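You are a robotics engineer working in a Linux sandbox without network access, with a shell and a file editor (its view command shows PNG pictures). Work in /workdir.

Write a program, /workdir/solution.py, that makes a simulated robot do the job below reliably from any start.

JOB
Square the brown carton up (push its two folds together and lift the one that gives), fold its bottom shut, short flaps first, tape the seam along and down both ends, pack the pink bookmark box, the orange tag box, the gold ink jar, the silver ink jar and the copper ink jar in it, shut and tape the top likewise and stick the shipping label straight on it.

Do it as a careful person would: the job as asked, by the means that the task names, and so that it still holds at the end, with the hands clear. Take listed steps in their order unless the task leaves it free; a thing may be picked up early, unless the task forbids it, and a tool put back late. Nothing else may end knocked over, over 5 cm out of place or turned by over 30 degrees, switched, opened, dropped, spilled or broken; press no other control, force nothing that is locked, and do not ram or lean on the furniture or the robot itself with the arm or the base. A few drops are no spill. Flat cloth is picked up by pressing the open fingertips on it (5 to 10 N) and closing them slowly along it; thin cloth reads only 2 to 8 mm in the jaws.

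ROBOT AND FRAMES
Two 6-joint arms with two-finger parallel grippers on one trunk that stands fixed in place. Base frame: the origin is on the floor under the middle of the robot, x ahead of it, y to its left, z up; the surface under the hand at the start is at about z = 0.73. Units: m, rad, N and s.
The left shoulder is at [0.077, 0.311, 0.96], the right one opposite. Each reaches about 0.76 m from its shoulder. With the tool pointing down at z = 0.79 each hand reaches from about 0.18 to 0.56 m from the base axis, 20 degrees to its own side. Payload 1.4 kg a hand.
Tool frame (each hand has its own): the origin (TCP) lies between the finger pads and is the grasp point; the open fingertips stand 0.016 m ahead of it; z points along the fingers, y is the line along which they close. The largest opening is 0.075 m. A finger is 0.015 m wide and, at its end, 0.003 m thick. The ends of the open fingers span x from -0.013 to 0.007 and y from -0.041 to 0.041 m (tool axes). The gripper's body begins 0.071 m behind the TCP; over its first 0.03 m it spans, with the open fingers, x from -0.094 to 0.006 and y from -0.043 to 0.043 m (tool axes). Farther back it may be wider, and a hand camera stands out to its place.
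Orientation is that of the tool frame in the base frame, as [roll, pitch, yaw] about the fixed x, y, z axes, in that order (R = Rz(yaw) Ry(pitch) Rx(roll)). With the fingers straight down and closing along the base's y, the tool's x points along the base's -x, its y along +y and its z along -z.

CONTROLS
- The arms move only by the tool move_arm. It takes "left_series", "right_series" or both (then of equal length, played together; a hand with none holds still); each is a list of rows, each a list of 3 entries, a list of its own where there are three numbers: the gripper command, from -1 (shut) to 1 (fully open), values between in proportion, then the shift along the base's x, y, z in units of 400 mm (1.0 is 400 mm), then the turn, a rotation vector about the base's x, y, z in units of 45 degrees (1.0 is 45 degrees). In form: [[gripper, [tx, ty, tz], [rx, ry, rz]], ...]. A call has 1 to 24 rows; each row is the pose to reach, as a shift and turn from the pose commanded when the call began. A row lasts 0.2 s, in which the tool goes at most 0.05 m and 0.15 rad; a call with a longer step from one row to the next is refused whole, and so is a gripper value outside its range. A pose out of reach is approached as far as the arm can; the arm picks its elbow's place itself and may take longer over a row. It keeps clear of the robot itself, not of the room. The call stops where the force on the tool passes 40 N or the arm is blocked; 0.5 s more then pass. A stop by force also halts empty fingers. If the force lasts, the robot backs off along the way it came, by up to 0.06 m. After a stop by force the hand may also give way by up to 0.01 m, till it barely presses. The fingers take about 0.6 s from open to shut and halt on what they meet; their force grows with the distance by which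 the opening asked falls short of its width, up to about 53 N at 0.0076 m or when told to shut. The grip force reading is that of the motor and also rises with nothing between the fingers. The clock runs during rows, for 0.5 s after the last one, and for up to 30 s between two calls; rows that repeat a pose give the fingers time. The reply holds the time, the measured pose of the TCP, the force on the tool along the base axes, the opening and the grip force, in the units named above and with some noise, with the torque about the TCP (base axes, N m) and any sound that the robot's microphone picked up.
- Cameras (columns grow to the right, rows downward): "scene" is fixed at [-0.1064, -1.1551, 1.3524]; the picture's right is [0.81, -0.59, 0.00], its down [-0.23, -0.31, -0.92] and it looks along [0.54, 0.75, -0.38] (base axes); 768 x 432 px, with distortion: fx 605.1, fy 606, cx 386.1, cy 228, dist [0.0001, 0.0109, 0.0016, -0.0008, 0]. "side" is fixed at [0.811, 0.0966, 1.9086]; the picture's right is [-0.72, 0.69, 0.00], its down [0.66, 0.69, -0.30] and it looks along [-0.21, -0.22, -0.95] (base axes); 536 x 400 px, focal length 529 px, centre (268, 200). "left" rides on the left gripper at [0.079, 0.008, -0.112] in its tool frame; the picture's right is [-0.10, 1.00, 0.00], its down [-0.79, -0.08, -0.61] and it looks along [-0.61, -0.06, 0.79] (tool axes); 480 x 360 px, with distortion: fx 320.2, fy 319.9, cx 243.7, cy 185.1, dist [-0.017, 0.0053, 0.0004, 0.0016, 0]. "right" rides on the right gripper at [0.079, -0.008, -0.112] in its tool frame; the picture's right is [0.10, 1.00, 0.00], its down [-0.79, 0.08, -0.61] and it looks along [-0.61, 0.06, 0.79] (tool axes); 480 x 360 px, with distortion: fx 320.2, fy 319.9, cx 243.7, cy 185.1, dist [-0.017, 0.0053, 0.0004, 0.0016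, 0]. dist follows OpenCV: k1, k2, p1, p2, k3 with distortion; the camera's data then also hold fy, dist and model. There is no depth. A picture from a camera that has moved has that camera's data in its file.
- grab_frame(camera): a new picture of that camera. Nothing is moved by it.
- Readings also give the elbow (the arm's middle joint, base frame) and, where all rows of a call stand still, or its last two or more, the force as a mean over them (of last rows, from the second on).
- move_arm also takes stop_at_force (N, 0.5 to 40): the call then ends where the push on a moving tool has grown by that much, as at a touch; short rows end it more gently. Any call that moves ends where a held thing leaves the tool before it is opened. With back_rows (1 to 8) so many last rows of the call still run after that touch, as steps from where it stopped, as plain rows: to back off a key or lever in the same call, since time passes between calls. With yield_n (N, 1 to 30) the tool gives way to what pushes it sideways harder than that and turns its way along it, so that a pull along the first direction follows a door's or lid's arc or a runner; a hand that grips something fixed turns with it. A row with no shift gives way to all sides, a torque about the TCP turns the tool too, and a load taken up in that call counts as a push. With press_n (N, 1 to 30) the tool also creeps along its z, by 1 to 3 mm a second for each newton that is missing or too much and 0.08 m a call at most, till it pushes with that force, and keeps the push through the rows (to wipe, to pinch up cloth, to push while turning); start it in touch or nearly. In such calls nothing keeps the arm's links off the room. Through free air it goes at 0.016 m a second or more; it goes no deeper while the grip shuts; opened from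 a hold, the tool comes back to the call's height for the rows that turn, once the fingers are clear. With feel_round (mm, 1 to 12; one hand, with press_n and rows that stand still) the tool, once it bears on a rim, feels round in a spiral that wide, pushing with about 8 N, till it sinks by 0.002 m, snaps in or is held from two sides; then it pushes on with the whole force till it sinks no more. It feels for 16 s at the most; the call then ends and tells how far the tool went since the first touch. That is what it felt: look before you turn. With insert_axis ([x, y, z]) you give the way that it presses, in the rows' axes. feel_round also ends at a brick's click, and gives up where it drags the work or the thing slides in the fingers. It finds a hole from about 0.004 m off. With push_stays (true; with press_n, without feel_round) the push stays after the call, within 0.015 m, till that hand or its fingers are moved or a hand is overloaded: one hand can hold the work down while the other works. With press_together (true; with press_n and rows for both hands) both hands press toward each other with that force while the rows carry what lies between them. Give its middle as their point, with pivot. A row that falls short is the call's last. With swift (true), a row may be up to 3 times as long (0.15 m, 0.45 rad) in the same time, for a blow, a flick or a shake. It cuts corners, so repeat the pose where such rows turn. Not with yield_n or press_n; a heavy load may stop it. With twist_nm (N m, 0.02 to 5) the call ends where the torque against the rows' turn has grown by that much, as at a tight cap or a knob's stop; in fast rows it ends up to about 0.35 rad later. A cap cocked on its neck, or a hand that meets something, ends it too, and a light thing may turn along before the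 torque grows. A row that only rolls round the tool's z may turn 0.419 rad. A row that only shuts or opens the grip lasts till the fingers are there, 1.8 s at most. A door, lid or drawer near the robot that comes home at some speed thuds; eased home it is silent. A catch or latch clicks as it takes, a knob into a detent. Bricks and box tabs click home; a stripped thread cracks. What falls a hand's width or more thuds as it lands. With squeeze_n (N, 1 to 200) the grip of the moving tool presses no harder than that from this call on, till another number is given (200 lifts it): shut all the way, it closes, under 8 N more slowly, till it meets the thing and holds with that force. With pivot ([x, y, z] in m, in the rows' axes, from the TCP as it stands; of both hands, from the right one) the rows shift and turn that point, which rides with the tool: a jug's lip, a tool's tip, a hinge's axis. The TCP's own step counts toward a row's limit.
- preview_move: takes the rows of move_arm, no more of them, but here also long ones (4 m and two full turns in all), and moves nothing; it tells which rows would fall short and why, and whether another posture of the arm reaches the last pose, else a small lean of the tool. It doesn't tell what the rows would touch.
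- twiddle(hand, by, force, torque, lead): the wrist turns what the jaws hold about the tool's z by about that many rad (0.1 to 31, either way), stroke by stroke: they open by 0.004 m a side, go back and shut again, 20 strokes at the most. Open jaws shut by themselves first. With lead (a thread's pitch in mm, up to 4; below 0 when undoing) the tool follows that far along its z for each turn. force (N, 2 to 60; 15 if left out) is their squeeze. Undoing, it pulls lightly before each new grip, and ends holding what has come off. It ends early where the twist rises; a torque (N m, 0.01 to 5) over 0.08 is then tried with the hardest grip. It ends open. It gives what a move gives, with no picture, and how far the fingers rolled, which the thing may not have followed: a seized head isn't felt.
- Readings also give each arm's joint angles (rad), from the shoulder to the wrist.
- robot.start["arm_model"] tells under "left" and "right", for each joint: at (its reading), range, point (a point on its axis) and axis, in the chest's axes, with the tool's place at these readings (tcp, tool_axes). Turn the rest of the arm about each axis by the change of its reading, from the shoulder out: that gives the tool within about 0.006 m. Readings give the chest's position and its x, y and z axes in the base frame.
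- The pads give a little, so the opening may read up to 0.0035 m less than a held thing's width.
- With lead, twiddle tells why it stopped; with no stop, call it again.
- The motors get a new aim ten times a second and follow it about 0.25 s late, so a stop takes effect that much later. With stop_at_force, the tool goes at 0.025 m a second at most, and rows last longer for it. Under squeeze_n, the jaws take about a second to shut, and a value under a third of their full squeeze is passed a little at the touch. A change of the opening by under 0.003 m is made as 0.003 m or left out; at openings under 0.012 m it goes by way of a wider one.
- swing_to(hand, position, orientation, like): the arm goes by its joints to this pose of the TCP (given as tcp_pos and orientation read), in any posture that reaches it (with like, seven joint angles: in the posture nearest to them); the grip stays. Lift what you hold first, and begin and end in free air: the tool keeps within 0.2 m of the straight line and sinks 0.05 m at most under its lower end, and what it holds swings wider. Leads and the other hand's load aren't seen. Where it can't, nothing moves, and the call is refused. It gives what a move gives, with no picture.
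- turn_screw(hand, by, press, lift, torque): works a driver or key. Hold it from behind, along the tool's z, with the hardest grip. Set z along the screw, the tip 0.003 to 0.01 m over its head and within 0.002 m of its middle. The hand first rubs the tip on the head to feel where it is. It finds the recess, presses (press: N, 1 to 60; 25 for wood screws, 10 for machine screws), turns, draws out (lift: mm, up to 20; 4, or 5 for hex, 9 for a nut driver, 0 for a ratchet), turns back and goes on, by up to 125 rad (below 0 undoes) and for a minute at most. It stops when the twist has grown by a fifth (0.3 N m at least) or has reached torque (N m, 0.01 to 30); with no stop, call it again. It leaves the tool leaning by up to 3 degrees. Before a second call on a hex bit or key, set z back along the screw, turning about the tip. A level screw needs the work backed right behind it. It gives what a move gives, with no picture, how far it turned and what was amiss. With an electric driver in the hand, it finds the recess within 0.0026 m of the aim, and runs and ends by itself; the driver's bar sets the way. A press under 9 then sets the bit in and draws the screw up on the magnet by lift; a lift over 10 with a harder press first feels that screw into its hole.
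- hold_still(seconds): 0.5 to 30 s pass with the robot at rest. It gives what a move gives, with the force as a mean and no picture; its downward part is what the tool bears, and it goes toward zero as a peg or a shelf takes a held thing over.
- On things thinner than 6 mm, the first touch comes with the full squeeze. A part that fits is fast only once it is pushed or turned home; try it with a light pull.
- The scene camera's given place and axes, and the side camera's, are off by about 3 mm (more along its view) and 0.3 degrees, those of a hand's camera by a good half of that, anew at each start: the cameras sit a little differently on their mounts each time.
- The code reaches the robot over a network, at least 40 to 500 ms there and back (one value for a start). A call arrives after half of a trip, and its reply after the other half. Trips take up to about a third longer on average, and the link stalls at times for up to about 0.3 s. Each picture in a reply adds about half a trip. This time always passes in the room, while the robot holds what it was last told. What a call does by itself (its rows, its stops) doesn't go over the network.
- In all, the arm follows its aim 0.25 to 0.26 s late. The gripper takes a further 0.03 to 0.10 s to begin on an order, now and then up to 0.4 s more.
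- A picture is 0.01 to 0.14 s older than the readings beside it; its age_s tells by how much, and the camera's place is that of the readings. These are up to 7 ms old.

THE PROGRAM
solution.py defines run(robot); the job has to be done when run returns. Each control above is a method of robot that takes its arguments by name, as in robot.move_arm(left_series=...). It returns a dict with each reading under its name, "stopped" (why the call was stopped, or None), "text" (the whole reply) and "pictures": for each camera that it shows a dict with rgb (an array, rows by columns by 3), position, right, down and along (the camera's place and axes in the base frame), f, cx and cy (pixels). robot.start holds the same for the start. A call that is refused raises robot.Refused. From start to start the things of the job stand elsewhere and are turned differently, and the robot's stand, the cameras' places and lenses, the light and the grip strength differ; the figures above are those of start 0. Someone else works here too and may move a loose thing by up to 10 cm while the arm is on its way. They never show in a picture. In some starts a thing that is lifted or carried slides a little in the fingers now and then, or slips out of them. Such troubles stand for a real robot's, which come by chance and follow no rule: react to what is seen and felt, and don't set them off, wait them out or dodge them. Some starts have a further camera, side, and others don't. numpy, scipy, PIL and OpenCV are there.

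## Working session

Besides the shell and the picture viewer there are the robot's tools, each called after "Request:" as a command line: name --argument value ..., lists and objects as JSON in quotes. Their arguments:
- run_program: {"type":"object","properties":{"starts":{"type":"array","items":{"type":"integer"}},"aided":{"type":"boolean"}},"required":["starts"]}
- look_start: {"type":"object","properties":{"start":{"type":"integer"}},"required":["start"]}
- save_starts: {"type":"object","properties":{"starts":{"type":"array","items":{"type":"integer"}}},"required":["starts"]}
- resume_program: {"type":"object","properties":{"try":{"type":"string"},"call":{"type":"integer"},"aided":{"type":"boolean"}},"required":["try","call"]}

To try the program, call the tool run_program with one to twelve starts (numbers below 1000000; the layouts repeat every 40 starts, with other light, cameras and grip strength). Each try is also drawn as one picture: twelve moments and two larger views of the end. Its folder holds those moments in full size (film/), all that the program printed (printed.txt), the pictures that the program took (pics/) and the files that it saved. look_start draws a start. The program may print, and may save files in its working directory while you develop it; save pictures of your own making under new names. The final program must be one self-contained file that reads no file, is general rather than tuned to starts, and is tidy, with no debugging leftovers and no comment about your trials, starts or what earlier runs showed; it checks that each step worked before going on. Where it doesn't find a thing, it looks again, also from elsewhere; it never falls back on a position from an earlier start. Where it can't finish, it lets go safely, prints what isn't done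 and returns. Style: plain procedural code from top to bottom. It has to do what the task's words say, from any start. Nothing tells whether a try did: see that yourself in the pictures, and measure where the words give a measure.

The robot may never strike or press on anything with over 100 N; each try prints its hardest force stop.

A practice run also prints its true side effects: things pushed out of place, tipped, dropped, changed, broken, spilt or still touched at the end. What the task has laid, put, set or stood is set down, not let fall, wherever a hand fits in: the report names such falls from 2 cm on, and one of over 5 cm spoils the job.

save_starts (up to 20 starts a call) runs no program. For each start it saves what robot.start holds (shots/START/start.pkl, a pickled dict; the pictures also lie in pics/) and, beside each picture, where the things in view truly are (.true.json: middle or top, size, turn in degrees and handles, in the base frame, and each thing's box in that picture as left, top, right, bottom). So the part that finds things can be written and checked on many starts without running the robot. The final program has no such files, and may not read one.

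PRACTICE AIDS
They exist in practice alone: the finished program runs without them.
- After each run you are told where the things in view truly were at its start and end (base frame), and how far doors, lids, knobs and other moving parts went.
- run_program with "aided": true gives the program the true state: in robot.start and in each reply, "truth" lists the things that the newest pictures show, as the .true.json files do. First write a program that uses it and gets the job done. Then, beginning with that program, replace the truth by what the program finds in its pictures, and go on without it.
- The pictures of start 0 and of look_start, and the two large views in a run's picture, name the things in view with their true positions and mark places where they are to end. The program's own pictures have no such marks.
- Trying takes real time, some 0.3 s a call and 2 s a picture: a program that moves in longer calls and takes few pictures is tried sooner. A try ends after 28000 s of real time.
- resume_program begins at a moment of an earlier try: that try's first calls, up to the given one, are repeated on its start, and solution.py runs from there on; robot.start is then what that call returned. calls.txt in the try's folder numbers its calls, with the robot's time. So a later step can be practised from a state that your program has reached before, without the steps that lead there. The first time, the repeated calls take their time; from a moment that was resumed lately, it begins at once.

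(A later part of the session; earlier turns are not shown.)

```bash
cd /workdir && cat src/base.py
```

```text
import numpy as np
import cv2
from scipy.ndimage import map_coordinates
from scipy.optimize import least_squares
from scipy.spatial.transform import Rotation

S = {}
HANDS = ('left', 'right')
OTHER = {'left': 'right', 'right': 'left'}
EX, EY, EZ = np.eye(3)
TABLE = 0.73
LOW = np.array([-2.58, -1.535, 0.035, -1.535, -1.535, -2.059])
HIGH = np.array([2.58, 2.059, 3.05, 1.535, 1.535, 2.059])
DRAG = np.radians([0.42, 1.0, 1.0, 1.0, 1.1, 0.85])
STIFF = np.array([80.0, 80.0, 80.0, 10.0, 10.0, 10.0])
TIP = np.array([0.001, 0.0, 0.016])
TIP_CORNERS = np.array([[x, y, 0.016] for x in (-0.004, 0.007) for y in (-0.002, 0.002)])


class Trouble(Exception):
    pass


# ---------------------------------------------------------------- geometry

def vec(*a):
    return np.array(a, float)


def unit(v):
    v = np.asarray(v, float)
    return v / np.linalg.norm(v)


def heading(deg):
    return vec(np.cos(np.radians(deg)), np.sin(np.radians(deg)), 0)


def bearing(v):
    return np.degrees(np.arctan2(v[1], v[0]))


def wrap(deg, period=360):
    return (deg + period / 2) % period - period / 2


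def from_rotvec(v):
    a = np.sqrt(v[0] * v[0] + v[1] * v[1] + v[2] * v[2])
    if a < 1e-12:
        return np.eye(3)
    K = np.array([[0, -v[2], v[1]], [v[2], 0, -v[0]], [-v[1], v[0], 0]]) / a
    return np.eye(3) + np.sin(a) * K + (1 - np.cos(a)) * K @ K


def rot(axis, deg):
    return from_rotvec(unit(axis) * np.radians(deg))


def turns(axis, a):
    """Rotations about base axis number axis, for an array of angles."""
    M, i, j = np.zeros(np.shape(a) + (3, 3)), (axis + 1) % 3, (axis + 2) % 3
    M[..., axis, axis] = 1
    M[..., i, i] = M[..., j, j] = np.cos(a)
    M[..., j, i], M[..., i, j] = np.sin(a), -np.sin(a)
    return M


def rotvec(R):
    return Rotation.from_matrix(R).as_rotvec()


def cross(a, b):
    return vec(a[1] * b[2] - a[2] * b[1], a[2] * b[0] - a[0] * b[2], a[0] * b[1] - a[1] * b[0])


def frame(z, x):
    z = unit(z)
    x = unit(np.asarray(x, float) - z * np.dot(x, z))
    return np.stack([x, cross(z, x), z], 1)


def between(a, b, t):
    return a[0] + (b[0] - a[0]) * t, from_rotvec(rotvec(b[1] @ a[1].T) * t) @ a[1]


def shifted(a, by):
    return a[0] + by, a[1]


def within(outer, inner):
    return outer[0] + outer[1] @ inner[0], outer[1] @ inner[1]


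def tip_at(p, R, tip=TIP):
    return np.asarray(p, float) - R @ tip, R


def touching(p, R, into):
    """The tool pose whose shut fingertips just meet a surface at p, pressing along into."""
    ahead = ((TIP_CORNERS - TIP) @ (into @ R)[..., None]).max(-2)
    return p - ahead * into - R @ TIP, R


# ---------------------------------------------------------------- the arms' model

def shoulder(hand):
    return vec(0.06, 0.3 if hand == 'left' else -0.3, 0.96)


def links(hand, q):
    """Elbow, wrist and tool pose of the nominal arm at these joint angles."""
    turn, upper, lower = turns(2, q[..., 0]), q[..., 1, None], q[..., 1, None] + q[..., 2, None] - 0.2402
    ahead = turn[..., 0]
    elbow = shoulder(hand) + (0.02 + 0.264 * np.sin(upper)) * ahead + 0.264 * np.cos(upper) * EZ
    wrist = elbow + 0.2522 * (np.sin(lower) * ahead + np.cos(lower) * EZ)
    link = turn @ turns(1, q[..., 1] + q[..., 2] + q[..., 3] - np.pi / 2)
    R = (link @ turns(2, q[..., 4]) @ turns(0, q[..., 5]))[..., ::-1] * vec(-1, 1, 1)
    return elbow, wrist, wrist + 0.074 * link[..., 0] + 0.1663 * R[..., 2] + 0.044 * R[..., 0], R


def forward(hand, q):
    return links(hand, q)[2:]


def inverse(hand, p, R):
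    """The joint angles of the nominal arm for a tool pose; the elbow comes out beyond straight where it is too far."""
    x, z = R[..., 0], R[..., 2]
    w = p - 0.1663 * z - 0.044 * x - shoulder(hand)
    q1 = np.arctan2(w[..., 1], w[..., 0])
    turn = turns(2, q1)
    q5 = np.arcsin(np.clip((z * turn[..., 1]).sum(-1), -1, 1))
    pitch = (np.arctan2(-z[..., 2], (z * turn[..., 0]).sum(-1)) + 2) % (2 * np.pi) - 2
    link = turn @ turns(1, pitch) @ turns(2, q5)
    q6 = np.arctan2((x * link[..., 1]).sum(-1), -(x * link[..., 2]).sum(-1))
    r, h = np.hypot(w[..., 0], w[..., 1]) - 0.02 - 0.074 * np.cos(pitch), w[..., 2] + 0.074 * np.sin(pitch)
    c = (r * r + h * h - 0.264 ** 2 - 0.2522 ** 2) / (2 * 0.264 * 0.2522)
    bend = np.where(c < 1, np.arccos(np.clip(c, -1, 1)), 1 - c)
    q2 = np.arctan2(r, h) - np.arctan2(0.2522 * np.sin(bend), 0.264 + 0.2522 * np.cos(bend))
    q3 = bend + 0.2402
    return np.stack([q1, q2, q3, pitch - (q2 + q3 - np.pi / 2), q5, q6], -1)


def true_pose(hand, q, fault=None):
    """Where the tool really is at these joint readings, given the arm's joint offsets and the shift and tilt of its base."""
    fault = S['fault'][hand] if fault is None else fault
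    p, R = forward(hand, q + fault[:6])
    B = from_rotvec(vec(fault[9], fault[10], 0))
    return shoulder(hand) + (p - shoulder(hand)) @ B.T + fault[6:9], B @ R


def joints(hand, p, R):
    """The joint readings that bring the tool to a true pose."""
    fault = S['fault'][hand]
    B = from_rotvec(vec(-fault[9], -fault[10], 0))
    return inverse(hand, shoulder(hand) + (p - fault[6:9] - shoulder(hand)) @ B.T, B @ R) - fault[:6]


def strain(hand, q, force, point):
    """How far the soft joints must be led for a point of the tool to push with this force."""
    p, R = forward(hand, q + np.vstack([np.zeros(6), np.eye(6) * 1e-4]))
    tips = p + R @ point
    return (tips[1:] - tips[0]) @ force / 1e-4 / STIFF


def lead(hand, at, force, point=TIP):
    """How far the tool's aim must lie beyond a pose for a point of it to push with this force."""
    q = joints(hand, *at)
    return np.linalg.norm(forward(hand, q + strain(hand, q, force, point))[0] - forward(hand, q)[0])


def slack(q):
    """How far the joints stay from their ends (rad); below 0 they are out of range."""
    return np.minimum(np.minimum(q - LOW, HIGH - q).min(-1), q[..., 2] - 0.45)


def room(hand, p, R):
    return slack(joints(hand, p, R))


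def read_pose(hand, reply=None):
    r = reply or S['last']
    return vec(*r[hand + '_tcp_pos']), Rotation.from_euler('xyz', r[hand + '_orientation']).as_matrix()


def read_joints(hand):
    return inverse(hand, *read_pose(hand))


def pose(hand):
    return true_pose(hand, read_joints(hand))


def goal(hand):
    return true_pose(hand, S['want'][hand])


def tip(hand):
    p, R = pose(hand)
    return p + R @ S['point'][hand]


def lag(hand):
    p, R = goal(hand)
    return np.linalg.norm(tip(hand) - p - R @ S['point'][hand])


def width(hand):
    return S['last'][hand + '_gripper_width']


# ---------------------------------------------------------------- moving

def begin(robot):
    S.update(robot=robot, last=robot.start, things={}, at={}, maybe=[], taken={}, packed=[], heard='', cast={}, nudge={}, fixed=[name for name in robot.start['pictures'] if name not in HANDS])
    for key in ('aim', 'want'):
        S[key] = {h: read_joints(h) for h in HANDS}
    for key, n in (('fault', 11), ('way', 6), ('trim', 6), ('push', 3), ('load', 4), ('held', (0, 4))):
        S[key] = {h: np.zeros(n) for h in HANDS}
    S['grip'] = {h: 1.0 for h in HANDS}
    S['point'] = {h: TIP for h in HANDS}


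def steps(a, b, step, turn):
    return max(1, int(np.ceil(max(np.linalg.norm(b[0] - a[0]) / step, np.linalg.norm(rotvec(b[1] @ a[1].T)) / turn))))


def play(plan, **options):
    """Runs equally long lists of (joint angles, push) for one hand or both, leading each joint by its friction and load."""
    aims = {}
    for h, path in plan.items():
        if min(slack(q) for q, _ in path) < 0.02:
            raise Trouble('a pose is out of the %s arm\'s reach' % h)
    for h, path in plan.items():
        aims[h] = [forward(h, S['aim'][h])]
        for q, push in path:
            S['way'][h] = np.clip(S['way'][h] + (q - S['want'][h]) / 0.005, -1, 1)
            S['trim'][h] = S['trim'][h] * np.exp(-np.abs(q - S['want'][h]).max() / 0.6)
            more = DRAG * S['way'][h] + S['trim'][h]
            more += strain(h, q, push, S['point'][h]) + strain(h, q, S['load'][h][3] * EZ, S['load'][h][:3])
            aims[h].append(forward(h, np.clip(q + more, np.maximum(LOW + 0.01, vec(-9, -9, 0.3, -9, -9, -9)), HIGH - 0.01)))
            S['want'][h], S['push'][h] = q, push
    rows = []
    for i in range(len(path)):
        n = max(steps(a[i], a[i + 1], 0.049, 0.147) for a in aims.values())
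        rows += [{h: between(a[i], a[i + 1], (k + 1) / n) for h, a in aims.items()} for k in range(n)]
    for i in range(0, len(rows), 24):
        series = {}
        for h in plan:
            p0, R0 = forward(h, S['aim'][h])
            series[h + '_series'] = [[float(S['grip'][h]), ((row[h][0] - p0) / 0.4).tolist(), (rotvec(row[h][1] @ R0.T) / (np.pi / 4)).tolist()]
                                     for row in rows[i:i + 24]]
            S['aim'][h] = inverse(h, *rows[i:i + 24][-1][h])
        reply = S['last'] = S['robot'].move_arm(**series, **options)
        trace(reply, plan)
        S['heard'] += str(reply.get('heard'))
        if reply['stopped'] or 'out of reach' in reply['text']:
            for h in plan:
                S['aim'][h], S['want'][h] = read_joints(h), read_joints(h)
                for key in ('way', 'trim', 'push'):
                    S[key][h] = S[key][h] * 0
            return False
    return True


def move(step=0.03, turn=0.12, rest=1, options=None, **ways):
    """Moves one hand or both along straight lines through lists of (place, axes) or (place, axes, push); two lists go together."""
    count, plan = max(len(w) for w in ways.values()), {h: [] for h in ways}
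    for h, way in ways.items():
        way = [goal(h) + (S['push'][h],)] + list(way) + [way[-1]] * (count - len(way))
        for i in range(count):
            way[i + 1] = (tuple(way[i + 1]) + way[i][2:])[:3]
        ways[h] = way
    for i in range(count):
        n = max(max(steps(w[i], w[i + 1], step, turn), int(np.ceil(np.linalg.norm(w[i + 1][2] - w[i][2]) / 2))) for w in ways.values())
        for h, w in ways.items():
            plan[h] += [(joints(h, *between(w[i], w[i + 1], t)), w[i][2] + (w[i + 1][2] - w[i][2]) * t) for t in np.arange(1, n + 1) / n]
    return play({h: path + path[-1:] * rest for h, path in plan.items()}, **(options or {}))


def go(hand, *poses, **kw):
    return move(**{hand: poses}, **kw)


def must(done, what):
    if not done:
        raise Trouble(what)


def push(**forces):
    return move(**{h: [goal(h) + (f,)] for h, f in forces.items()})


def stay(*hands, rows=2, **options):
    return play({h: [(S['want'][h], S['push'][h])] * rows for h in hands}, **options)


def settle(*hands, tol=0.0015, tries=3):
    """Leads the joints of hands in free air on till they stand where they are wanted."""
    for _ in range(tries):
        off = [h for h in hands if lag(h) > tol]
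        if not off:
            return
        for h in off:
            miss = S['want'][h] - read_joints(h)
            miss[np.abs(miss) < 0.002] = 0
            way = S['way'][h]
            S['trim'][h] = np.clip(S['trim'][h] + 0.8 * miss * np.abs(way), -0.12, 0.12)
            S['way'][h] = np.where(miss == 0, way, np.sign(miss) * np.where(way * miss > 0, 1, 0.7))
        stay(*off)


def open_to(hand, opening):
    """Sets the opening that the fingers take with the next move."""
    S['grip'][hand] = np.clip(opening / 0.0375 - 1, -1, 1)


def grip(hand, opening, rows=3, **options):
    open_to(hand, opening)
    stay(hand, rows=rows, **options)
    return width(hand)


# ---------------------------------------------------------------- planning

def box(middle, axes, half):
    return np.asarray(middle, float), axes, np.asarray(half, float)


def obstacles(*but):
    """The table, the robot's trunk and the known things as boxes, without those named."""
    fixed = [box([0.7, 0, TABLE - 0.2], np.eye(3), [0.55, 2, 0.2]), box([-0.12, 0, 0.59], np.eye(3), [0.3, 0.42, 0.3]),
             box([-0.19, 0, 0.9], np.eye(3), [0.3, 0.35, 0.1])]
    return fixed + [b for name, boxes in S['things'].items() if name not in but for b in boxes]


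def hand_shape(hand, opening=None):
    """Balls that cover a hand and what it holds: tool x, y, z, radius and the gap that each should keep."""
    half = ((S['grip'][hand] + 1) * 0.0375 if opening is None else opening) / 2
    balls = []
    for d in np.arange(0.012, 0.088, 0.005):
        thick = 0.002 + 0.176 * d + 0.18 * max(0, d - 0.025)
        balls += [[x, y, 0.016 - d, 0, 0.13 * d] for x in (0.007, -0.004 - 0.9 * d) for y in (-half - thick, half + thick)]
    balls += [[0.002 - 0.45 * d, side * (half + 0.36 * d - 0.012), 0.016 - d, 0.01, 0.008] for d in (0.05, 0.072) for side in (-1, 1)]
    balls += [[x, y, -0.086, 0.016, 0.012] for x in (-0.08, -0.056, -0.032, -0.008) for y in (-0.03, 0, 0.03)]
    balls += [[0.079, 0, -0.115, 0.02, 0.012], [0.05, 0, -0.125, 0.01, 0.012], [0.02, 0, -0.13, 0.012, 0.012]]
    balls += [[-0.044, 0, z, 0.036, 0.015] for z in (-0.125, -0.166, -0.2)]
    return np.vstack([balls, np.c_[S['held'][hand], np.full(len(S['held'][hand]), 0.012)]])


def arm_balls(hand, q, shape):
    """The middles of the balls of a hand and its arm at joint readings q, with their radii and gaps."""
    p, R = true_pose(hand, q)
    q = q + S['fault'][hand][:6]
    elbow, wrist = links(hand, q)[:2]
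    link = turns(2, q[..., 0]) @ turns(1, q[..., 1] + q[..., 2] + q[..., 3] - np.pi / 2)
    motor = [wrist + link @ vec(x, 0, z) for x, z in ((0.074, 0.052), (0.074, 0.084), (0.035, 0.03))]
    arm = np.stack(motor + [wrist + (elbow - wrist) * t for t in (0, 0.25, 0.5, 0.75, 1)] + [elbow + (shoulder(hand) - elbow) * t for t in (0.2, 0.4)], -2)
    middles = np.concatenate([p[..., None, :] + shape[:, :3] @ R.swapaxes(-1, -2), arm], -2)
    return middles, np.r_[shape[:, 3], [0.033] * 3, [0.045] * 4, [0.06, 0.06, 0.05]], np.r_[shape[:, 4], [0.02] * 10]


def gaps(middles, boxes):
    """The distance of points from the nearest box; below 0 inside."""
    flat, best = middles.reshape(-1, 3).astype(np.float32), np.inf
    for middle, axes, half in boxes:
        d = np.abs(flat @ axes.astype(np.float32) - (middle @ axes).astype(np.float32)) - half.astype(np.float32)
        outside = np.maximum(d, 0)
        best = np.minimum(best, np.sqrt(np.einsum('ij,ij->i', outside, outside)) + np.minimum(np.maximum(np.maximum(d[:, 0], d[:, 1]), d[:, 2]), 0))
    return best.reshape(middles.shape[:-1])


def apart(middles, hand, q):
    """The distance of points from an arm that stands at q."""
    others, radii, _ = arm_balls(hand, q, hand_shape(hand))
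    keep = np.r_[np.arange(0, 64, 7), np.arange(64, len(radii))]
    d = np.sqrt(np.maximum((middles ** 2).sum(-1)[..., None] - 2 * middles @ others[keep].T + (others[keep] ** 2).sum(-1), 0))
    return (d - np.maximum(radii[keep], 0.012)).min(-1)


def crowding(hand, q, other):
    """The least distance from the axis of one hand to that of the other arm; the robot stops where it falls to about 0.12."""
    lines = []
    for h, angles in ((hand, q), (OTHER[hand], other)):
        elbow, wrist, p, R = links(h, angles)
        lines.append([np.stack([p, p + R @ vec(-0.044, 0, -0.086), p + R @ vec(-0.044, 0, -0.166)], -2)[..., None, :],
                      np.stack([elbow + (end - elbow) * t for end in (wrist, shoulder(h)) for t in np.arange(0, 0.9, 0.2)], -2)[..., None, :, :]])
    return np.minimum(*[np.linalg.norm(a[0] - b[1], axis=-1).min((-2, -1)) for a, b in (lines, lines[::-1])])


def give(hand, p, R, force):
    """About how far the soft wrist gives when the tool pushes with a force."""
    lever = p - links(hand, joints(hand, p, R))[1]
    return np.linalg.norm(np.cross(lever, force), axis=-1) * np.linalg.norm(lever, axis=-1) / STIFF[3]


def tool_axes():
    """Orientations of the tool all over the lower half of the sphere."""
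    if 'axes' not in S:
        S['axes'] = np.array([rot(heading(az + 90), -tilt) @ frame(-EZ, heading(spin))
                              for tilt in range(0, 91, 10) for az in np.linspace(0, 360, int(24 * np.sin(np.radians(tilt))) + 1, endpoint=False)
                              for spin in range(0, 360, 20)])
    return S['axes']


def pose_costs(hand, p, R, boxes, other=None, opening=None, soft=()):
    """What speaks against each of many tool poses: joints near their ends, boxes and the other arm too near.
    The fingers' ends may touch the soft boxes."""
    q = joints(hand, p, R)
    free = slack(q)
    cost, ok = np.full(len(q), np.inf), free > 0.08
    if ok.any():
        middles, radii, gap = arm_balls(hand, q[ok], hand_shape(hand, opening))
        d = gaps(middles, boxes)
        if len(soft):
            d[:, 12:] = np.minimum(d[:, 12:], gaps(middles[:, 12:], soft) + 0.003)
        wrist = np.linalg.norm((middles[:, -7] - shoulder(hand))[:, :2], axis=1)
        cost[ok] = (np.maximum(0.45 - free[ok], 0) / 0.25) ** 2 + (np.maximum(0.16 - wrist, 0) / 0.03) ** 2
        if other is not None:
            d = np.minimum(d, apart(middles, OTHER[hand], other) - 0.01)
            cost[ok] += (np.maximum(0.16 - crowding(hand, q[ok], other), 0) / 0.01) ** 2
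        clear = ((d - radii) / gap).min(-1)
        cost[ok] += (np.maximum(1.3 - clear, 0) / 0.6) ** 2 + (np.maximum(0.5 - clear, 0) / 0.12) ** 2
    return cost


def touches(at, into, **more):
    """A stage at which the shut fingertips meet a surface."""
    return dict(poses=touching(at, tool_axes(), into), opening=0, **more)


def pinches(at, normal, opening, **more):
    """A stage at which the fingers close along a normal."""
    first = frame(cross(normal, vec(0.3, 0.2, 1)), normal)[:, [1, 0, 2]] * vec(-1, 1, 1)
    R = np.array([rot(normal, a) @ first * flip for a in range(0, 360, 5) for flip in (vec(1, 1, 1), vec(-1, -1, 1))])
    return dict(poses=(np.tile(at, (len(R), 1)), R), opening=opening, **more)


def plan(hand, stages):
    """Picks a tool pose for each stage, so that the hand keeps clear and turns little.
    A stage holds poses, opening and boxes, and perhaps soft (boxes), other (the other arm's joints),
    off (a shift that the tool must be able to make), turn (which it should follow from the stage before) and force (with which it is to push)."""
    layers = []
    for stage in stages:
        p, R = stage['poses']
        cost = (give(hand, p, R, stage.get('force', np.zeros(3))) / 0.02) ** 2
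        for at in [p] + ([p + stage['off']] if 'off' in stage else []):
            cost = cost + pose_costs(hand, at, R, stage['boxes'], stage.get('other'), stage['opening'], stage.get('soft', ()))
        keep = np.argsort(cost)[:500]
        keep = keep[cost[keep] < 60]
        if not len(keep):
            return None, np.inf
        total, came = cost[keep], None
        if layers:
            before, sofar, _ = layers[-1]
            turned = stage.get('turn', np.eye(3)) @ before[1]
            swing = np.arccos(np.clip((R[keep].reshape(-1, 9) @ turned.reshape(-1, 9).T - 1) / 2, -1, 1))
            options = sofar + (swing / 0.5) ** 2 + 0.6 * swing + 100 * (swing > 0.9)
            came, total = options.argmin(1), total + options.min(1)
        layers.append(((p[keep], R[keep]), total, came))
    k, poses = layers[-1][1].argmin(), []
    cost = layers[-1][1][k]
    for (p, R), _, came in layers[::-1]:
        poses.insert(0, (p[k], R[k]))
        k = k if came is None else came[k]
    return poses, cost


def easiest(hand, ways, boxes, opening=None):
    """Of (extra cost, list of poses), the list that the arm can follow most easily, with its cost."""
    p, R = [np.array([at[i] for _, way in ways for at in way]) for i in (0, 1)]
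    costs = pose_costs(hand, p, R, boxes, None, opening).reshape(len(ways), -1).max(1) + [extra for extra, _ in ways]
    return ways[costs.argmin()][1], costs.min()


def joint_line(corners, step):
    path = [corners[0][None]]
    for a, b in zip(corners, corners[1:]):
        n = int(np.abs(b - a).max() / step) + 1
        path.append(a + (b - a) * np.arange(1, n + 1)[:, None] / n)
    return np.vstack(path)


def travel(hand, target, roughly=False):
    """Takes a hand by its joints to a pose, on a way that keeps clear of the things and of the other arm.
    Where the robot will not go the whole way, it tries another; roughly, it is content with as far as it got."""
    for k in range(3):
        if play({hand: [(q, np.zeros(3)) for q in free_way(hand, joints(hand, *target), k)]}) or roughly:
            return
        must(not S['last']['stopped'], 'the %s arm was stopped on its way' % hand)
    raise Trouble('the %s arm does not get where it should' % hand)


def free_way(hand, q1, seed):
    """Joint angles that lead to q1 clear of everything; with seed 0, the straight way is among those tried."""
    boxes, shape = obstacles(), hand_shape(hand)
    shape = np.vstack([shape, np.r_[TIP, 0.008, 0]])

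    def clearance(q):
        (middles, radii, _), other = arm_balls(hand, q, shape), S['want'][OTHER[hand]]
        return np.minimum((np.minimum(gaps(middles, boxes), apart(middles, OTHER[hand], other) - 0.01) - radii).min(-1), crowding(hand, q, other) - 0.125)

    q0 = S['want'][hand]
    ends = np.maximum(clearance(np.array([q0, q1])), 0.004)
    ways, chance = [[q0, q1]][seed:], np.random.default_rng(seed)
    for k in range(80 * seed, 300):
        lift = [vec(0, -chance.uniform(0, 0.25 + k / 300), 0, 0, 0, 0) + chance.normal(0, 0.04 + k / 900, 6) for _ in range(2)]
        t = chance.uniform(0, 0.4, 2) * (k % 2)
        ways.append([q0, q0 + (q1 - q0) * t[0] + lift[0], q1 + (q0 - q1) * t[1] + lift[1], q1])
    best = -np.inf, None
    for way in sorted(ways, key=lambda w: np.abs(np.diff(w, axis=0)).max(1).sum()):
        q = joint_line(way, 0.04)[1:]
        if slack(q).min() < min(0.08, slack(q0), slack(q1)):
            continue
        need = np.minimum(0.03, np.minimum(ends[0] - 0.003 + 0.06 * np.abs(q - q0).max(1), ends[1] - 0.003 + 0.06 * np.abs(q - q1).max(1)))
        best = max(best, ((clearance(q) - need).min(), way), key=lambda b: b[0])
        if best[0] >= 0:
            break
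    log('travel', hand, round(best[0], 3), ends.round(3))
    if best[0] < -0.02:
        raise Trouble('the %s arm finds no free way' % hand)
    return list(joint_line(best[1], 0.1)[1:]) + [q1]


def let_off(hand):
    """Notes that a hand holds nothing."""
    S['held'][hand], S['load'][hand] = np.zeros((0, 4)), np.zeros(4)
    S['taken'].pop(hand, None)


def withdraw(hand, by):
    """Shifts the fingertips, leaning the tool as far as the arm needs to get there."""
    p, R = goal(hand)
    axis = cross(p - shoulder(hand), EZ)
    poses = [tip_at(p + R @ TIP + by, rot(axis, lean) @ R) for lean in (0, 6, -6, 12, -12, 18, 26, 34)]
    go(hand, max(poses, key=lambda pose: min(room(hand, *pose), 0.15)) + (np.zeros(3),))


def park(hand):
    way = heading(10 if hand == 'left' else -25)
    travel(hand, tip_at(shoulder(hand) + 0.33 * way + 0.03 * EZ, frame(0.5 * way - EZ, -way)))


def camera_mount(hand):
    """The hand camera's place and its axes (right, down, along) in the tool frame."""
    s = 1 if hand == 'left' else -1
    right, along = vec(-0.10 * s, 1, 0), unit(vec(-0.61, -0.06 * s, 0.79))
    right = unit(right - along * (right @ along))
    return vec(0.079, 0.008 * s, -0.112), np.stack([right, cross(along, right), along], 1)


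def aim_camera(hand, target, toward, distance):
    """Brings a hand's camera to look at a target, as nearly along toward as the arm allows."""
    at, axes = camera_mount(hand)
    sight = unit(axes @ vec(0, -0.22, 1))
    R = np.concatenate([tool_axes()] * 3)
    far = distance * np.repeat([1, 0.85, 1.2], len(tool_axes()))
    p = target - far[:, None] * (R @ sight) - R @ at
    cost = pose_costs(hand, p, R, obstacles(), S['want'][OTHER[hand]], 0.075) + 12 * (1 - R @ sight @ unit(toward)) + np.abs(far / distance - 1) * 2
    i = cost.argmin()
    log('aim', hand, cost[i].round(1), (R[i] @ sight).round(2), far[i])
    travel(hand, (p[i], R[i]), roughly=True)
```

```bash
cd /workdir && cat src/dbg.py src/carton.py exp/common.py exp/full.py src/see.py
```

```text
import pickle
REC = open('rec.pkl', 'wb')
LOG = open('log.txt', 'w')
np.set_printoptions(precision=4, suppress=True, linewidth=200, legacy='1.25')


def log(*a):
    print(*a, file=LOG, flush=True)


def slim(r):
    return {k: v for k, v in r.items() if k != 'pictures'}


def dump(*a):
    pickle.dump(a, REC)
    REC.flush()


def mine():
    return {k: v for k, v in S.items() if k not in ('robot', 'last', 'axes', 'n', 'cache', 'seen', 'fresh')}


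def trace(r, plan):
    S['n'] = S.get('n', 0) + 1
    S['fresh'] = {}
    dump('move', S['n'], slim(r), mine(), list(plan))
    for h in plan:
        g, G = goal(h)
        log('  #%d %s' % (S['n'], h[0]), (tip(h) * 1000).round(0), 'e', ((tip(h) - g - G @ S['point'][h]) * 1000).round(0), 'F', np.round(r[h + '_wrist_force']), 'w%.1f/%.0f' % (1000 * r[h + '_gripper_width'], r[h + '_finger_force']), (r['stopped'] or '')[:70])
    for line in r['text'].split('\n'):
        if not line.startswith(('t:', 'stop', 'left_', 'right_', 'chest', 'left joints', 'right joints')) and line:
            log('     !', line)


def truth():
    t = S['last'].get('truth') or []
    t = t['things'] if isinstance(t, dict) else t
    return {x['name']: x for x in t}


def wait(t):
    S['n'] = S.get('n', 0) + 1
    S['last'] = S['robot'].hold_still(seconds=t)


def mark(name):
    wait(0.5)
    dump('move', S['n'], slim(S['last']), mine(), [])
    log('MARK', name, S['n'])


def resume(robot, run, n):
    begin(robot)
    f = open('/workdir/runs/%s/rec.pkl' % run, 'rb')
    while True:
        try:
            r = pickle.load(f)
        except EOFError:
            break
        if r[0] == 'move' and r[1] <= n:
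            S.update(r[3])
    S['n'] = n
    log('resumed', run, n, robot.start.get('t'))



def grab(name):
    S['n'] = S.get('n', 0) + 1
    r = S['robot'].grab_frame(camera=name)
    S['last'] = {**S['last'], **slim(r)}
    S.setdefault('seen', {}).update(truth()); S.setdefault('fresh', {}).update(truth())
    dump('snap', S['n'], name, r['pictures'][name], slim(S['last']), r.get('truth'), {h: np.copy(S['fault'][h]) for h in HANDS}, mine())
    return r['pictures'][name]


# ---------------------------------------------------------------- the carton's model

LONG, WIDE, TALL, CARD, FLAP = 0.22, 0.15, 0.101, 0.0035, 0.0763


def carton(middle, axes, opened, flaps):
    """Axes: along the long walls, across them, bottom to top. Flaps: four at the bottom, four at the top, in degrees inward."""
    return {'middle': np.asarray(middle, float), 'axes': axes, 'opened': float(opened), 'flaps': np.asarray(flaps, float)}


def folds(c):
    """The middles of the four folds; wall k runs from fold k to the next, and walls 0 and 2 are the long ones."""
    u, v, _ = c['axes'].T
    half = WIDE / 2 * (np.sin(np.radians(c['opened'])) * v - np.cos(np.radians(c['opened'])) * u)
    return c['middle'] + np.array([-LONG / 2 * u - half, LONG / 2 * u - half, LONG / 2 * u + half, -LONG / 2 * u + half])


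def hinge(c, k):
    """Middle of the hinge of flap k, with the directions along it, out of the wall and out of the carton's end."""
    a, b = folds(c)[[k % 4, (k + 1) % 4]]
    along, end = unit(b - a), c['axes'][:, 2] * (1 if k > 3 else -1)
    out = cross(along, c['axes'][:, 2])
    return (a + b) / 2 + out * CARD / 2 + end * (0.047 if k % 2 else 0.051), along, out, end


def flap_frame(c, k, angle=None):
    """The hinge of flap k, the direction from it to the flap's edge and the flap's outer normal."""
    at, _, out, end = hinge(c, k)
    a = np.radians(c['flaps'][k] if angle is None else angle)
    return at, np.cos(a) * end - np.sin(a) * out, np.cos(a) * out + np.sin(a) * end


def plates(c):
    """The four walls and the eight flaps as boxes."""
    walls, flaps = [], []
    for k in range(8):
        at, along, out, end = hinge(c, k)
        _, reach, normal = flap_frame(c, k)
        half = (WIDE if k % 2 else LONG) / 2
        flaps.append(box(at + reach * FLAP / 2, np.stack([along, reach, normal], 1), [half - 0.003, FLAP / 2, CARD / 2]))
        if k < 4:
            walls.append(box(at - end * ((at - c['middle']) @ end), np.stack([along, end, out], 1), [half, TALL / 2, CARD / 2]))
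    return walls + flaps


def moved(c, turn=np.eye(3), about=None, by=0):
    about = c['middle'] if about is None else about
    return dict(c, middle=about + turn @ (c['middle'] - about) + by, axes=turn @ c['axes'])


def corners(boxes):
    signs = np.array([[x, y, z] for x in (-1, 1) for y in (-1, 1) for z in (-1, 1)])
    return np.vstack([middle + (signs * half) @ axes.T for middle, axes, half in boxes])


def on_table(c):
    return moved(c, by=(TABLE - corners(plates(c))[:, 2].min()) * EZ)


def bench():
    """The carton's working place, on the table and clear of the tray, and the turn of its long walls that suits both arms there."""
    place = vec(max(np.clip(S['edge'] + 0.16, 0.43, 0.445), S['edge'] + 0.065), min(-0.2, corners(S['things']['tray'])[:, 1].min() - 0.155), 0)
    return place, bearing(place - shoulder('right')) - 59


def note_carton(c):
    S['carton'], S['things']['carton'] = c, plates(c)


SIDES = ('front', 'left', 'back', 'right')
NAMES = {'pink': 'pink bookmark box', 'orange': 'orange tag box', 'gold': 'gold ink jar', 'silver': 'silver ink jar', 'copper': 'copper ink jar'}

def yawed(deg):
    return rot(EZ, deg)

def truth_carton(t):
    """the carton in its own labelling, from the truth"""
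    c = S.get('own') or carton([0, 0, 0], np.eye(3), 2, np.zeros(8))
    c = carton([0, 0, 0], np.eye(3), c['opened'], c['flaps'].copy())
    for n, s, o in (('back', -1, 180), ('left', 1, 0), ('right', 1, 0)):
        if 'brown carton %s wall' % n in t: c['opened'] = o + s * t['brown carton %s wall' % n]['now']
    names = ['brown carton %s wall' % s for s in SIDES] + ['brown carton %s %s flap' % (s, e) for e in ('bottom', 'top') for s in SIDES]
    names[0] = 'brown carton'
    for k in range(8):
        if names[4 + k] in t: c['flaps'][k] = t[names[4 + k]]['now']
    P, Q = [], []
    for i, (n, b) in enumerate(zip(names, plates(c))):
        if n in t:
            P.append(b[0]); Q.append(t[n]['centre'])
            if i > 3: P.append(hinge(c, i - 4)[0]); Q.append(t[n]['pivot'])
    if len(P) < 4: return None
    P, Q = np.array(P), np.array(Q)
    R = Rotation.align_vectors(Q - Q.mean(0), P - P.mean(0))[0].as_matrix()
    c.update(axes=R, middle=Q.mean(0) - R @ P.mean(0))
    S['own'] = c
    return c

def true_x(name, t=None):
    t = S.get('seen', {}) if t is None else t
    if name == 'flat':
        c = truth_carton(t)
        return None if c is None else vec(*c['middle'][:2], bearing(c['axes'][:, 0]))
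    full = {'gun': 'red tape gun', 'label': 'shipping label', **NAMES}.get(name)
    if full in t:
        x = t[full]; p = vec(*x['centre'])
        if name == 'gun': p = p + yawed(x['yaw']) @ vec(.039, .005, 0)
        return vec(p[0], p[1], x['yaw'] + (90 if name == 'label' else 0))

def error(name, x):
    t = true_x(name)
    return '' if t is None else 'ERR %.0f %.0f %.0f' % (*(1000 * (x - t)[:2]), 0 if name in JARS else wrap(x[2] - t[2], 360 if name in ('gun', 'flat') else 180))

def judge(c, found, i, views):
    t = truth_carton(S.get('fresh', {}))
    text = ''
    if t is not None:
        flip = np.diag(c['axes'].T @ t['axes']).round()
        text = 'ERR %s rot %s open %.0f flaps %s' % ((1000 * (c['middle'] - t['middle'])).round(0), np.degrees(rotvec(c['axes'] @ t['axes'].T)).round(0), c['opened'] - t['opened'], t['flaps'].round(0))
    log('  see #%d' % S.get('n', 0), i, [v['name'][:2] for v in views], 'found %.2f' % found, (1000 * c['middle']).round(0), 'yaw %.0f open %.0f' % (bearing(c['axes'][:, 0]), c['opened']), c['flaps'].round(0), text)
    return c


TRIES = 2


def run(robot):
    begin(robot)
    work(STEPS)


# ---------------------------------------------------------------- pictures

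# A colour's direction from the table's hue (red over green, green over blue), its tolerance, and the strengths between which it sets in.
HUES = {'tan': (52, 38, 0.25, 0.65), 'card': (60, 50, 0.1, 0.45), 'pink': (-38, 18, 0.05, 0.18), 'orange': (50, 16, 0.17, 0.35),
        'gold': (73, 8, 0.15, 0.4), 'copper': (42, 11, 0.17, 0.4), 'green': (165, 28, 0.08, 0.2), 'red': (-5, 22, 0.1, 0.3), 'tape': (60, 14, 0.2, 0.4)}
CUBE = np.array([[x, y, z] for x in (-1, 1) for y in (-1, 1) for z in (-1, 1)], float)
DRUM = np.array([heading(a) + z * EZ for a in range(0, 360, 15) for z in (-1, 1)])


def ramp(v, low, high):
    return np.clip((v - low) / (high - low), 0, 1)


def nudged(at, by):
    return at[0] + by[:3], from_rotvec(by[3:6]) @ at[1]


def picture(name, shot=None):
    """A camera's view: where it stood, its lens, brightness and hues without the lens's distortion, and what the arms hide."""
    shot = shot or grab(name)
    K = np.array([[shot['f'], 0, shot['cx'] - 0.5], [0, shot.get('fy', shot['f']), shot['cy'] - 0.5], [0, 0, 1]])
    rgba = cv2.undistort(np.dstack([shot['rgb'], np.ones(shot['rgb'].shape[:2])]).astype(np.float32), K, np.array(shot.get('dist', np.zeros(5)), float))
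    sharp, soft = [cv2.GaussianBlur(rgba[..., :3], (0, 0), blur) + 10 for blur in (0.6, 1.0)]
    view = dict(name=name, K=K, look=np.dstack([sharp.mean(2), 3 * (soft[..., 0] - soft[..., 1]), 2 * (soft[..., 1] - soft[..., 2])]),
                hues=np.log(soft[..., :2] / soft[..., 1:]), free=(rgba[..., 3] > 0.99).astype(np.uint8), arms=np.zeros((0, 4)), likeness={})
    view['pose'] = vec(*shot['position']), Rotation.from_matrix(np.array([shot[k] for k in ('right', 'down', 'along')]).T).as_matrix()
    if name in HANDS:
        p, R = read_pose(name)
        view.update(q=read_joints(name), mount=(R.T @ (view['pose'][0] - p), R.T @ view['pose'][1]))
        view['pose'] = within(pose(name), view['mount'])
        fingers = hand_shape(name, width(name))[:64, :3]
        for side in (0, 1):
            ends = np.vstack([fingers[side::2], fingers[side::2] * vec(1, 0, 1) + (side - 0.5) * width(name) * EY])
            cv2.fillConvexPoly(view['free'], cv2.convexHull(pixels(dict(view, pose=view['mount']), ends)[0].astype(np.int32)), 0)
        view['free'][int(K[1, 2] + 0.32 * K[1, 1]):] = 0
    else:
        view['pose'] = nudged(view['pose'], S['nudge'].get(name, np.zeros(6)))
    view['free'] = cv2.erode(view['free'], np.ones((11, 11), np.uint8), borderValue=0)
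    for hand in HANDS:
        middles, radii, _ = arm_balls(hand, read_joints(hand), hand_shape(hand, width(hand)))
        upper = middles[-1] + np.linspace(0.25, 1, 4)[:, None] * (shoulder(hand) - middles[-1])
        balls = np.vstack([np.c_[middles, np.maximum(radii, 0.012) + 0.004], np.c_[upper, np.full(4, 0.05)]])
        view['arms'] = np.vstack([view['arms'], balls[-14 - len(S['held'][hand]):-14] if hand == name else balls])
    return view


def pixels(view, points):
    """Where points lie in a picture, and their depth."""
    h = (points - view['pose'][0]) @ (view['pose'][1] @ view['K'].T)
    return h[..., :2] / np.maximum(h[..., 2:], 0.001), h[..., 2]


def sample(image, uv):
    return cv2.remap(image, uv.reshape(-1, uv.shape[-2], 2).astype(np.float32), None, cv2.INTER_LINEAR).reshape(uv.shape[:-1] + image.shape[2:])


def likeness(view, colour):
    """How much each pixel has a colour, from 0 to 1; of warm and white only differences count."""
    if colour not in view['likeness']:
        *cast, tan = np.median(S['cast'].get(view['name'], [(-0.04, 0.07, 0.22)]), 0)
        (a, b), light = np.moveaxis(view['hues'] - cast, 2, 0), view['look'][..., 0]
        if colour == 'warm':
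            like = np.minimum(a + b, 0.5) / 0.12
        elif colour == 'white':
            like = np.log(light) / 0.4 - np.maximum(np.hypot(a, b) - 0.15, 0) / 0.1
        elif colour == 'silver':
            like = ramp(0.5 * a + b, 0.08, -0.08) * ramp(np.abs(a - 0.4 * b), 0.16, 0.09)
        else:
            direction, tolerance, weak, strong = HUES[colour]
            strength = (a + b) / tan if colour in ('tan', 'card') else np.hypot(a, b)
            like = ramp(strength, weak, strong) * ramp(np.abs(wrap(np.degrees(np.arctan2(b, a)) - direction)), 1.8 * tolerance, tolerance) * ramp(light, 18, 30)
        view['likeness'][colour] = like.astype(np.float32)
    return view['likeness'][colour]


def crossings(origin, points, boxes):
    """For rays from an origin through points, the share of the way at which each enters each box, or infinity."""
    middle, axes, half = [np.array(part) for part in zip(*boxes)]
    start, way = np.einsum('bi,bij->bj', origin - middle, axes), np.einsum('ni,bij->nbj', points - origin, axes) + 1e-12
    near, far = ((-np.sign(way) * half - start) / way).max(-1), ((np.sign(way) * half - start) / way).min(-1)
    return np.where((near < far) & (near > 0), near, np.inf)


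def in_sight(view, points, boxes):
    origin, (uv, depth) = view['pose'][0], pixels(view, points)
    rays, balls = points - origin, view['arms'][:, :3] - origin
    length = np.linalg.norm(rays, axis=1)
    along = np.clip(rays @ balls.T / length[:, None], 0, length[:, None])
    hidden = ((balls ** 2).sum(1) - 2 * along * (rays @ balls.T) / length[:, None] + along ** 2 < view['arms'][:, 3] ** 2).any(1)
    if len(boxes):
        hidden |= crossings(origin, points, boxes).min(1) < 1
    return (depth > 0.03) & (sample(view['free'], uv[None])[0] > 0) & ~hidden


def balance(view, parts):
    """Notes the hue that the table has round the flat carton in this camera, and how much warmer the carton is."""
    line = contour(view, parts, [], 0.005)
    if len(line['points']) > 30:
        table, card = [np.median(sample(view['hues'], pixels(view, line['points'][None] + side * line['out'])[0])[0], 0) for side in (0.025, -0.015)]
        S['cast'].setdefault(view['name'], []).append(np.r_[table, np.clip((card - table).sum(), 0.12, 0.3)])


# ---------------------------------------------------------------- fitting shapes to pictures

def vertices(parts):
    """A part is a box, its colour, and CUBE or DRUM for its form."""
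    return [middle + (form * half) @ axes.T for (middle, axes, half), _, form in parts]


def contour(view, parts, others, spacing):
    """Points on the outlines of parts, each between two vertices, with the direction out of the outline.
    Where others is a list of boxes, only the points that the view shows."""
    origin, rows, first, every = view['pose'][0], [np.zeros((0, 4))], 0, vertices(parts)
    for i, ends in enumerate(every):
        uv, depth = pixels(view, ends)
        if depth.min() > 0.02:
            a = cv2.convexHull(uv.astype(np.float32), returnPoints=False)[:, 0]
            b = np.roll(a, -1)
            lengths = np.linalg.norm(ends[b] - ends[a], axis=1)
            gone = np.arange(spacing / 2, lengths.sum(), spacing)
            j = np.searchsorted(lengths.cumsum(), gone)
            rows.append(np.c_[first + a[j], first + b[j], 1 - (lengths.cumsum()[j] - gone) / lengths[j], np.full(len(j), i)])
        first += len(ends)
    rows, every = np.vstack(rows), np.vstack(every)
    (a, b, part), share = rows[:, [0, 1, 3]].T.astype(int), rows[:, 2:3]
    points = every[a] + (every[b] - every[a]) * share
    out = np.cross(every[b] - every[a], points - origin)
    out /= np.linalg.norm(out, axis=1, keepdims=True) + 1e-12
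    line = dict(a=a, b=b, share=share, points=points, out=out, colour=np.array([p[1] for p in parts])[part])
    if not len(points):
        return dict(line, backed=np.zeros(0, bool))
    hits = crossings(origin, points + 0.003 * out, [p[0] for p in parts])
    hits[np.arange(len(part)), part] = np.inf
    hits[(np.array([p[1] for p in parts]) != line['colour'][:, None]) & (hits > 0.98)] = np.inf
    behind = (hits.min(1) - 1) * np.linalg.norm(points - origin, axis=1)
    keep = (behind > 0.012) & (others is None or in_sight(view, points, others))
    return {key: value[keep] for key, value in dict(line, backed=np.isfinite(behind)).items()}


def colours(view, line, uv):
    """How much pixels have the colour of the outline's point that they belong to; the points run along the first axis."""
    found = np.zeros(uv.shape[:-1], np.float32)
    for colour in set(line['colour']):
        found[line['colour'] == colour] = sample(likeness(view, colour), uv[line['colour'] == colour])
    return found


def edges(view, line, reach):
    """The likeliest edge within a reach of each point of an outline: how far out it lies, how sure it is, and a pixel's size there."""
    pixel = pixels(view, line['points'])[1] / view['K'][0, 0]
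    count = int(max(reach / np.median(pixel), 1.5) * 2)
    offsets = np.arange(-count - 6, count + 7) / 2
    uv = pixels(view, line['points'][:, None] + (pixel[:, None] * offsets)[..., None] * line['out'][:, None])[0]
    look, own, free = sample(view['look'], uv), np.clip(colours(view, line, uv), 0, 1), sample(view['free'], uv)
    drop, lit = look[:, 4:-8] - look[:, 8:-4], np.isin(line['colour'], ('card', 'white'))[:, None]
    change = np.where(lit, np.maximum(drop @ vec(1, 0.4, 0.6), 0), np.linalg.norm(drop, axis=-1))
    inner, outer = np.maximum(own[:, :-12], own[:, 2:-10]), np.minimum(own[:, 12:], own[:, 10:-2])
    sure = change / (change + 0.1 * np.maximum(look[:, :-12, 0], look[:, 12:, 0]) + 3) * (0.15 + 0.85 * inner) * (1 - np.where(line['backed'][:, None], 0.4, 0.75 * outer * ~lit)) * free[:, 6:-6]
    sure[:, 1:-1] *= (change[:, 1:-1] >= change[:, 2:]) & (change[:, 1:-1] >= change[:, :-2])
    j = 1 + (sure * np.exp(-0.5 * (offsets[6:-6] * 2 / count) ** 2))[:, 1:-1].argmax(1)
    i = np.arange(len(j))
    before, peak, after = change[i, j - 1], change[i, j], change[i, j + 1]
    fine = np.clip((after - before) / (4 * peak - 2 * before - 2 * after + 1e-9), -0.5, 0.5)
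    return (offsets[j + 6] + fine / 2) * pixel, sure[i, j], pixel


def cover(view, parts, move, margin):
    """How well an outline parts its colour from the rest, for each of many ways in which move shifts its points."""
    line = contour(view, parts, None, 1.5 * margin)
    line = {key: value[~line['backed']] for key, value in line.items()}
    if not len(line['points']):
        return 0
    inner, outer = [pixels(view, move(line['points'] + side * margin * line['out']).swapaxes(0, 1))[0] for side in (-1, 1)]
    return ((np.clip(colours(view, line, inner) - colours(view, line, outer), -0.5, 1) - 0.2) * sample(view['free'], inner) * sample(view['free'], outer)).sum(0)


def search(make, views, others, middle, extent, step, yaws, count=1):
    """Of the free places within an extent of a middle and these turns, those few at which make(x, y, yaw) covers its colours best."""
    shifts = np.array([[x, y, 0] for x in np.arange(-extent[0], extent[0], step) for y in np.arange(-extent[1], extent[1], step)])
    scores, peaks = np.zeros((len(yaws), len(shifts))), []
    for view in views:
        for i, yaw in enumerate(yaws):
            scores[i] += cover(view, make(vec(*middle[:2], yaw)), lambda points: points + shifts[:, None], step)
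    if len(others):
        scores[:, gaps(make(vec(*middle[:2], 0))[0][0][0] + shifts, others) < 0.01] = -np.inf
    for _ in range(count):
        i, j = np.unravel_index(scores.argmax(), scores.shape)
        peaks.append(vec(*(middle[:2] + shifts[j, :2]), yaws[i]))
        scores[np.ix_(np.abs(wrap(np.asarray(yaws) - yaws[i])) < 25, np.linalg.norm(shifts - shifts[j], axis=1) < 3 * step)] = -np.inf
    return peaks


def refine(make, x, spread, views, others, slops, reaches, spacing=0.007, blur=0.001):
    """Fits the numbers x of the shape make(x) to the edges in views, each of which may be off by its slop in place and turn.
    Edges may seem to lie out by blur pixels. Gives x, the share of the outline that was found,
    and for all numbers (x, then six a view, then its blur) their changes and what is known of them."""
    n, prior = len(x), np.concatenate([spread] + [np.repeat(slop, 3) for slop in slops] + [np.full(len(views), blur)])
    change = np.zeros(len(prior))
    for reach in reaches:
        parts = make(x + change[:n])
        slopes = np.stack([np.vstack(vertices(make(x + change[:n] + 0.01 * d))) - np.vstack(vertices(parts)) for d in np.diag(spread)] or [np.vstack(vertices(parts))], -1)[..., :n] / 0.01
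        rows, found = [np.zeros((0, len(prior) + 3))], []
        for i, view in enumerate(views):
            view = dict(view, pose=nudged(view['pose'], change[n + 6 * i:n + 6 * i + 6]))
            line = contour(view, parts, others, spacing)
            if len(line['points']) > 3:
                miss, sure, pixel = edges(view, line, reach)
                J = np.zeros((len(miss), len(prior)))
                J[:, :n] = np.einsum('ni,nij->nj', line['out'], slopes[line['a']] + (slopes[line['b']] - slopes[line['a']]) * line['share'][..., None])
                J[:, n + 6 * i:n + 6 * i + 6] = -np.c_[line['out'], np.cross(line['points'] - view['pose'][0], line['out'])] * np.repeat(slops[i], 3)
                J[:, i - len(views)], miss = blur * pixel, miss - change[i - len(views)] * pixel
                rows.append(np.c_[J, miss, sure ** 2, np.hypot(pixel, 0.0007)])
                found += list(((sure > 0.25) & (np.abs(miss) < 2 * pixel + 0.001))[~line['backed']])
        rows, step = np.vstack(rows), np.zeros(len(prior))
        J, (miss, sure, size) = rows[:, :-3], rows[:, -3:].T
        for tolerance in (1, 0.5, 0.3, 0.25):
            weight = sure / size ** 2 / (1 + ((miss - J @ step) / np.maximum(tolerance * reach, size)) ** 2) ** 2
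            information = J.T * weight @ J + np.eye(len(prior))
            step = np.linalg.solve(information, J.T @ (weight * miss) - change / prior)
        change += step * prior
    return x + change[:n], np.sum(found) / (len(found) + 8), change, information / np.outer(prior, prior)
```

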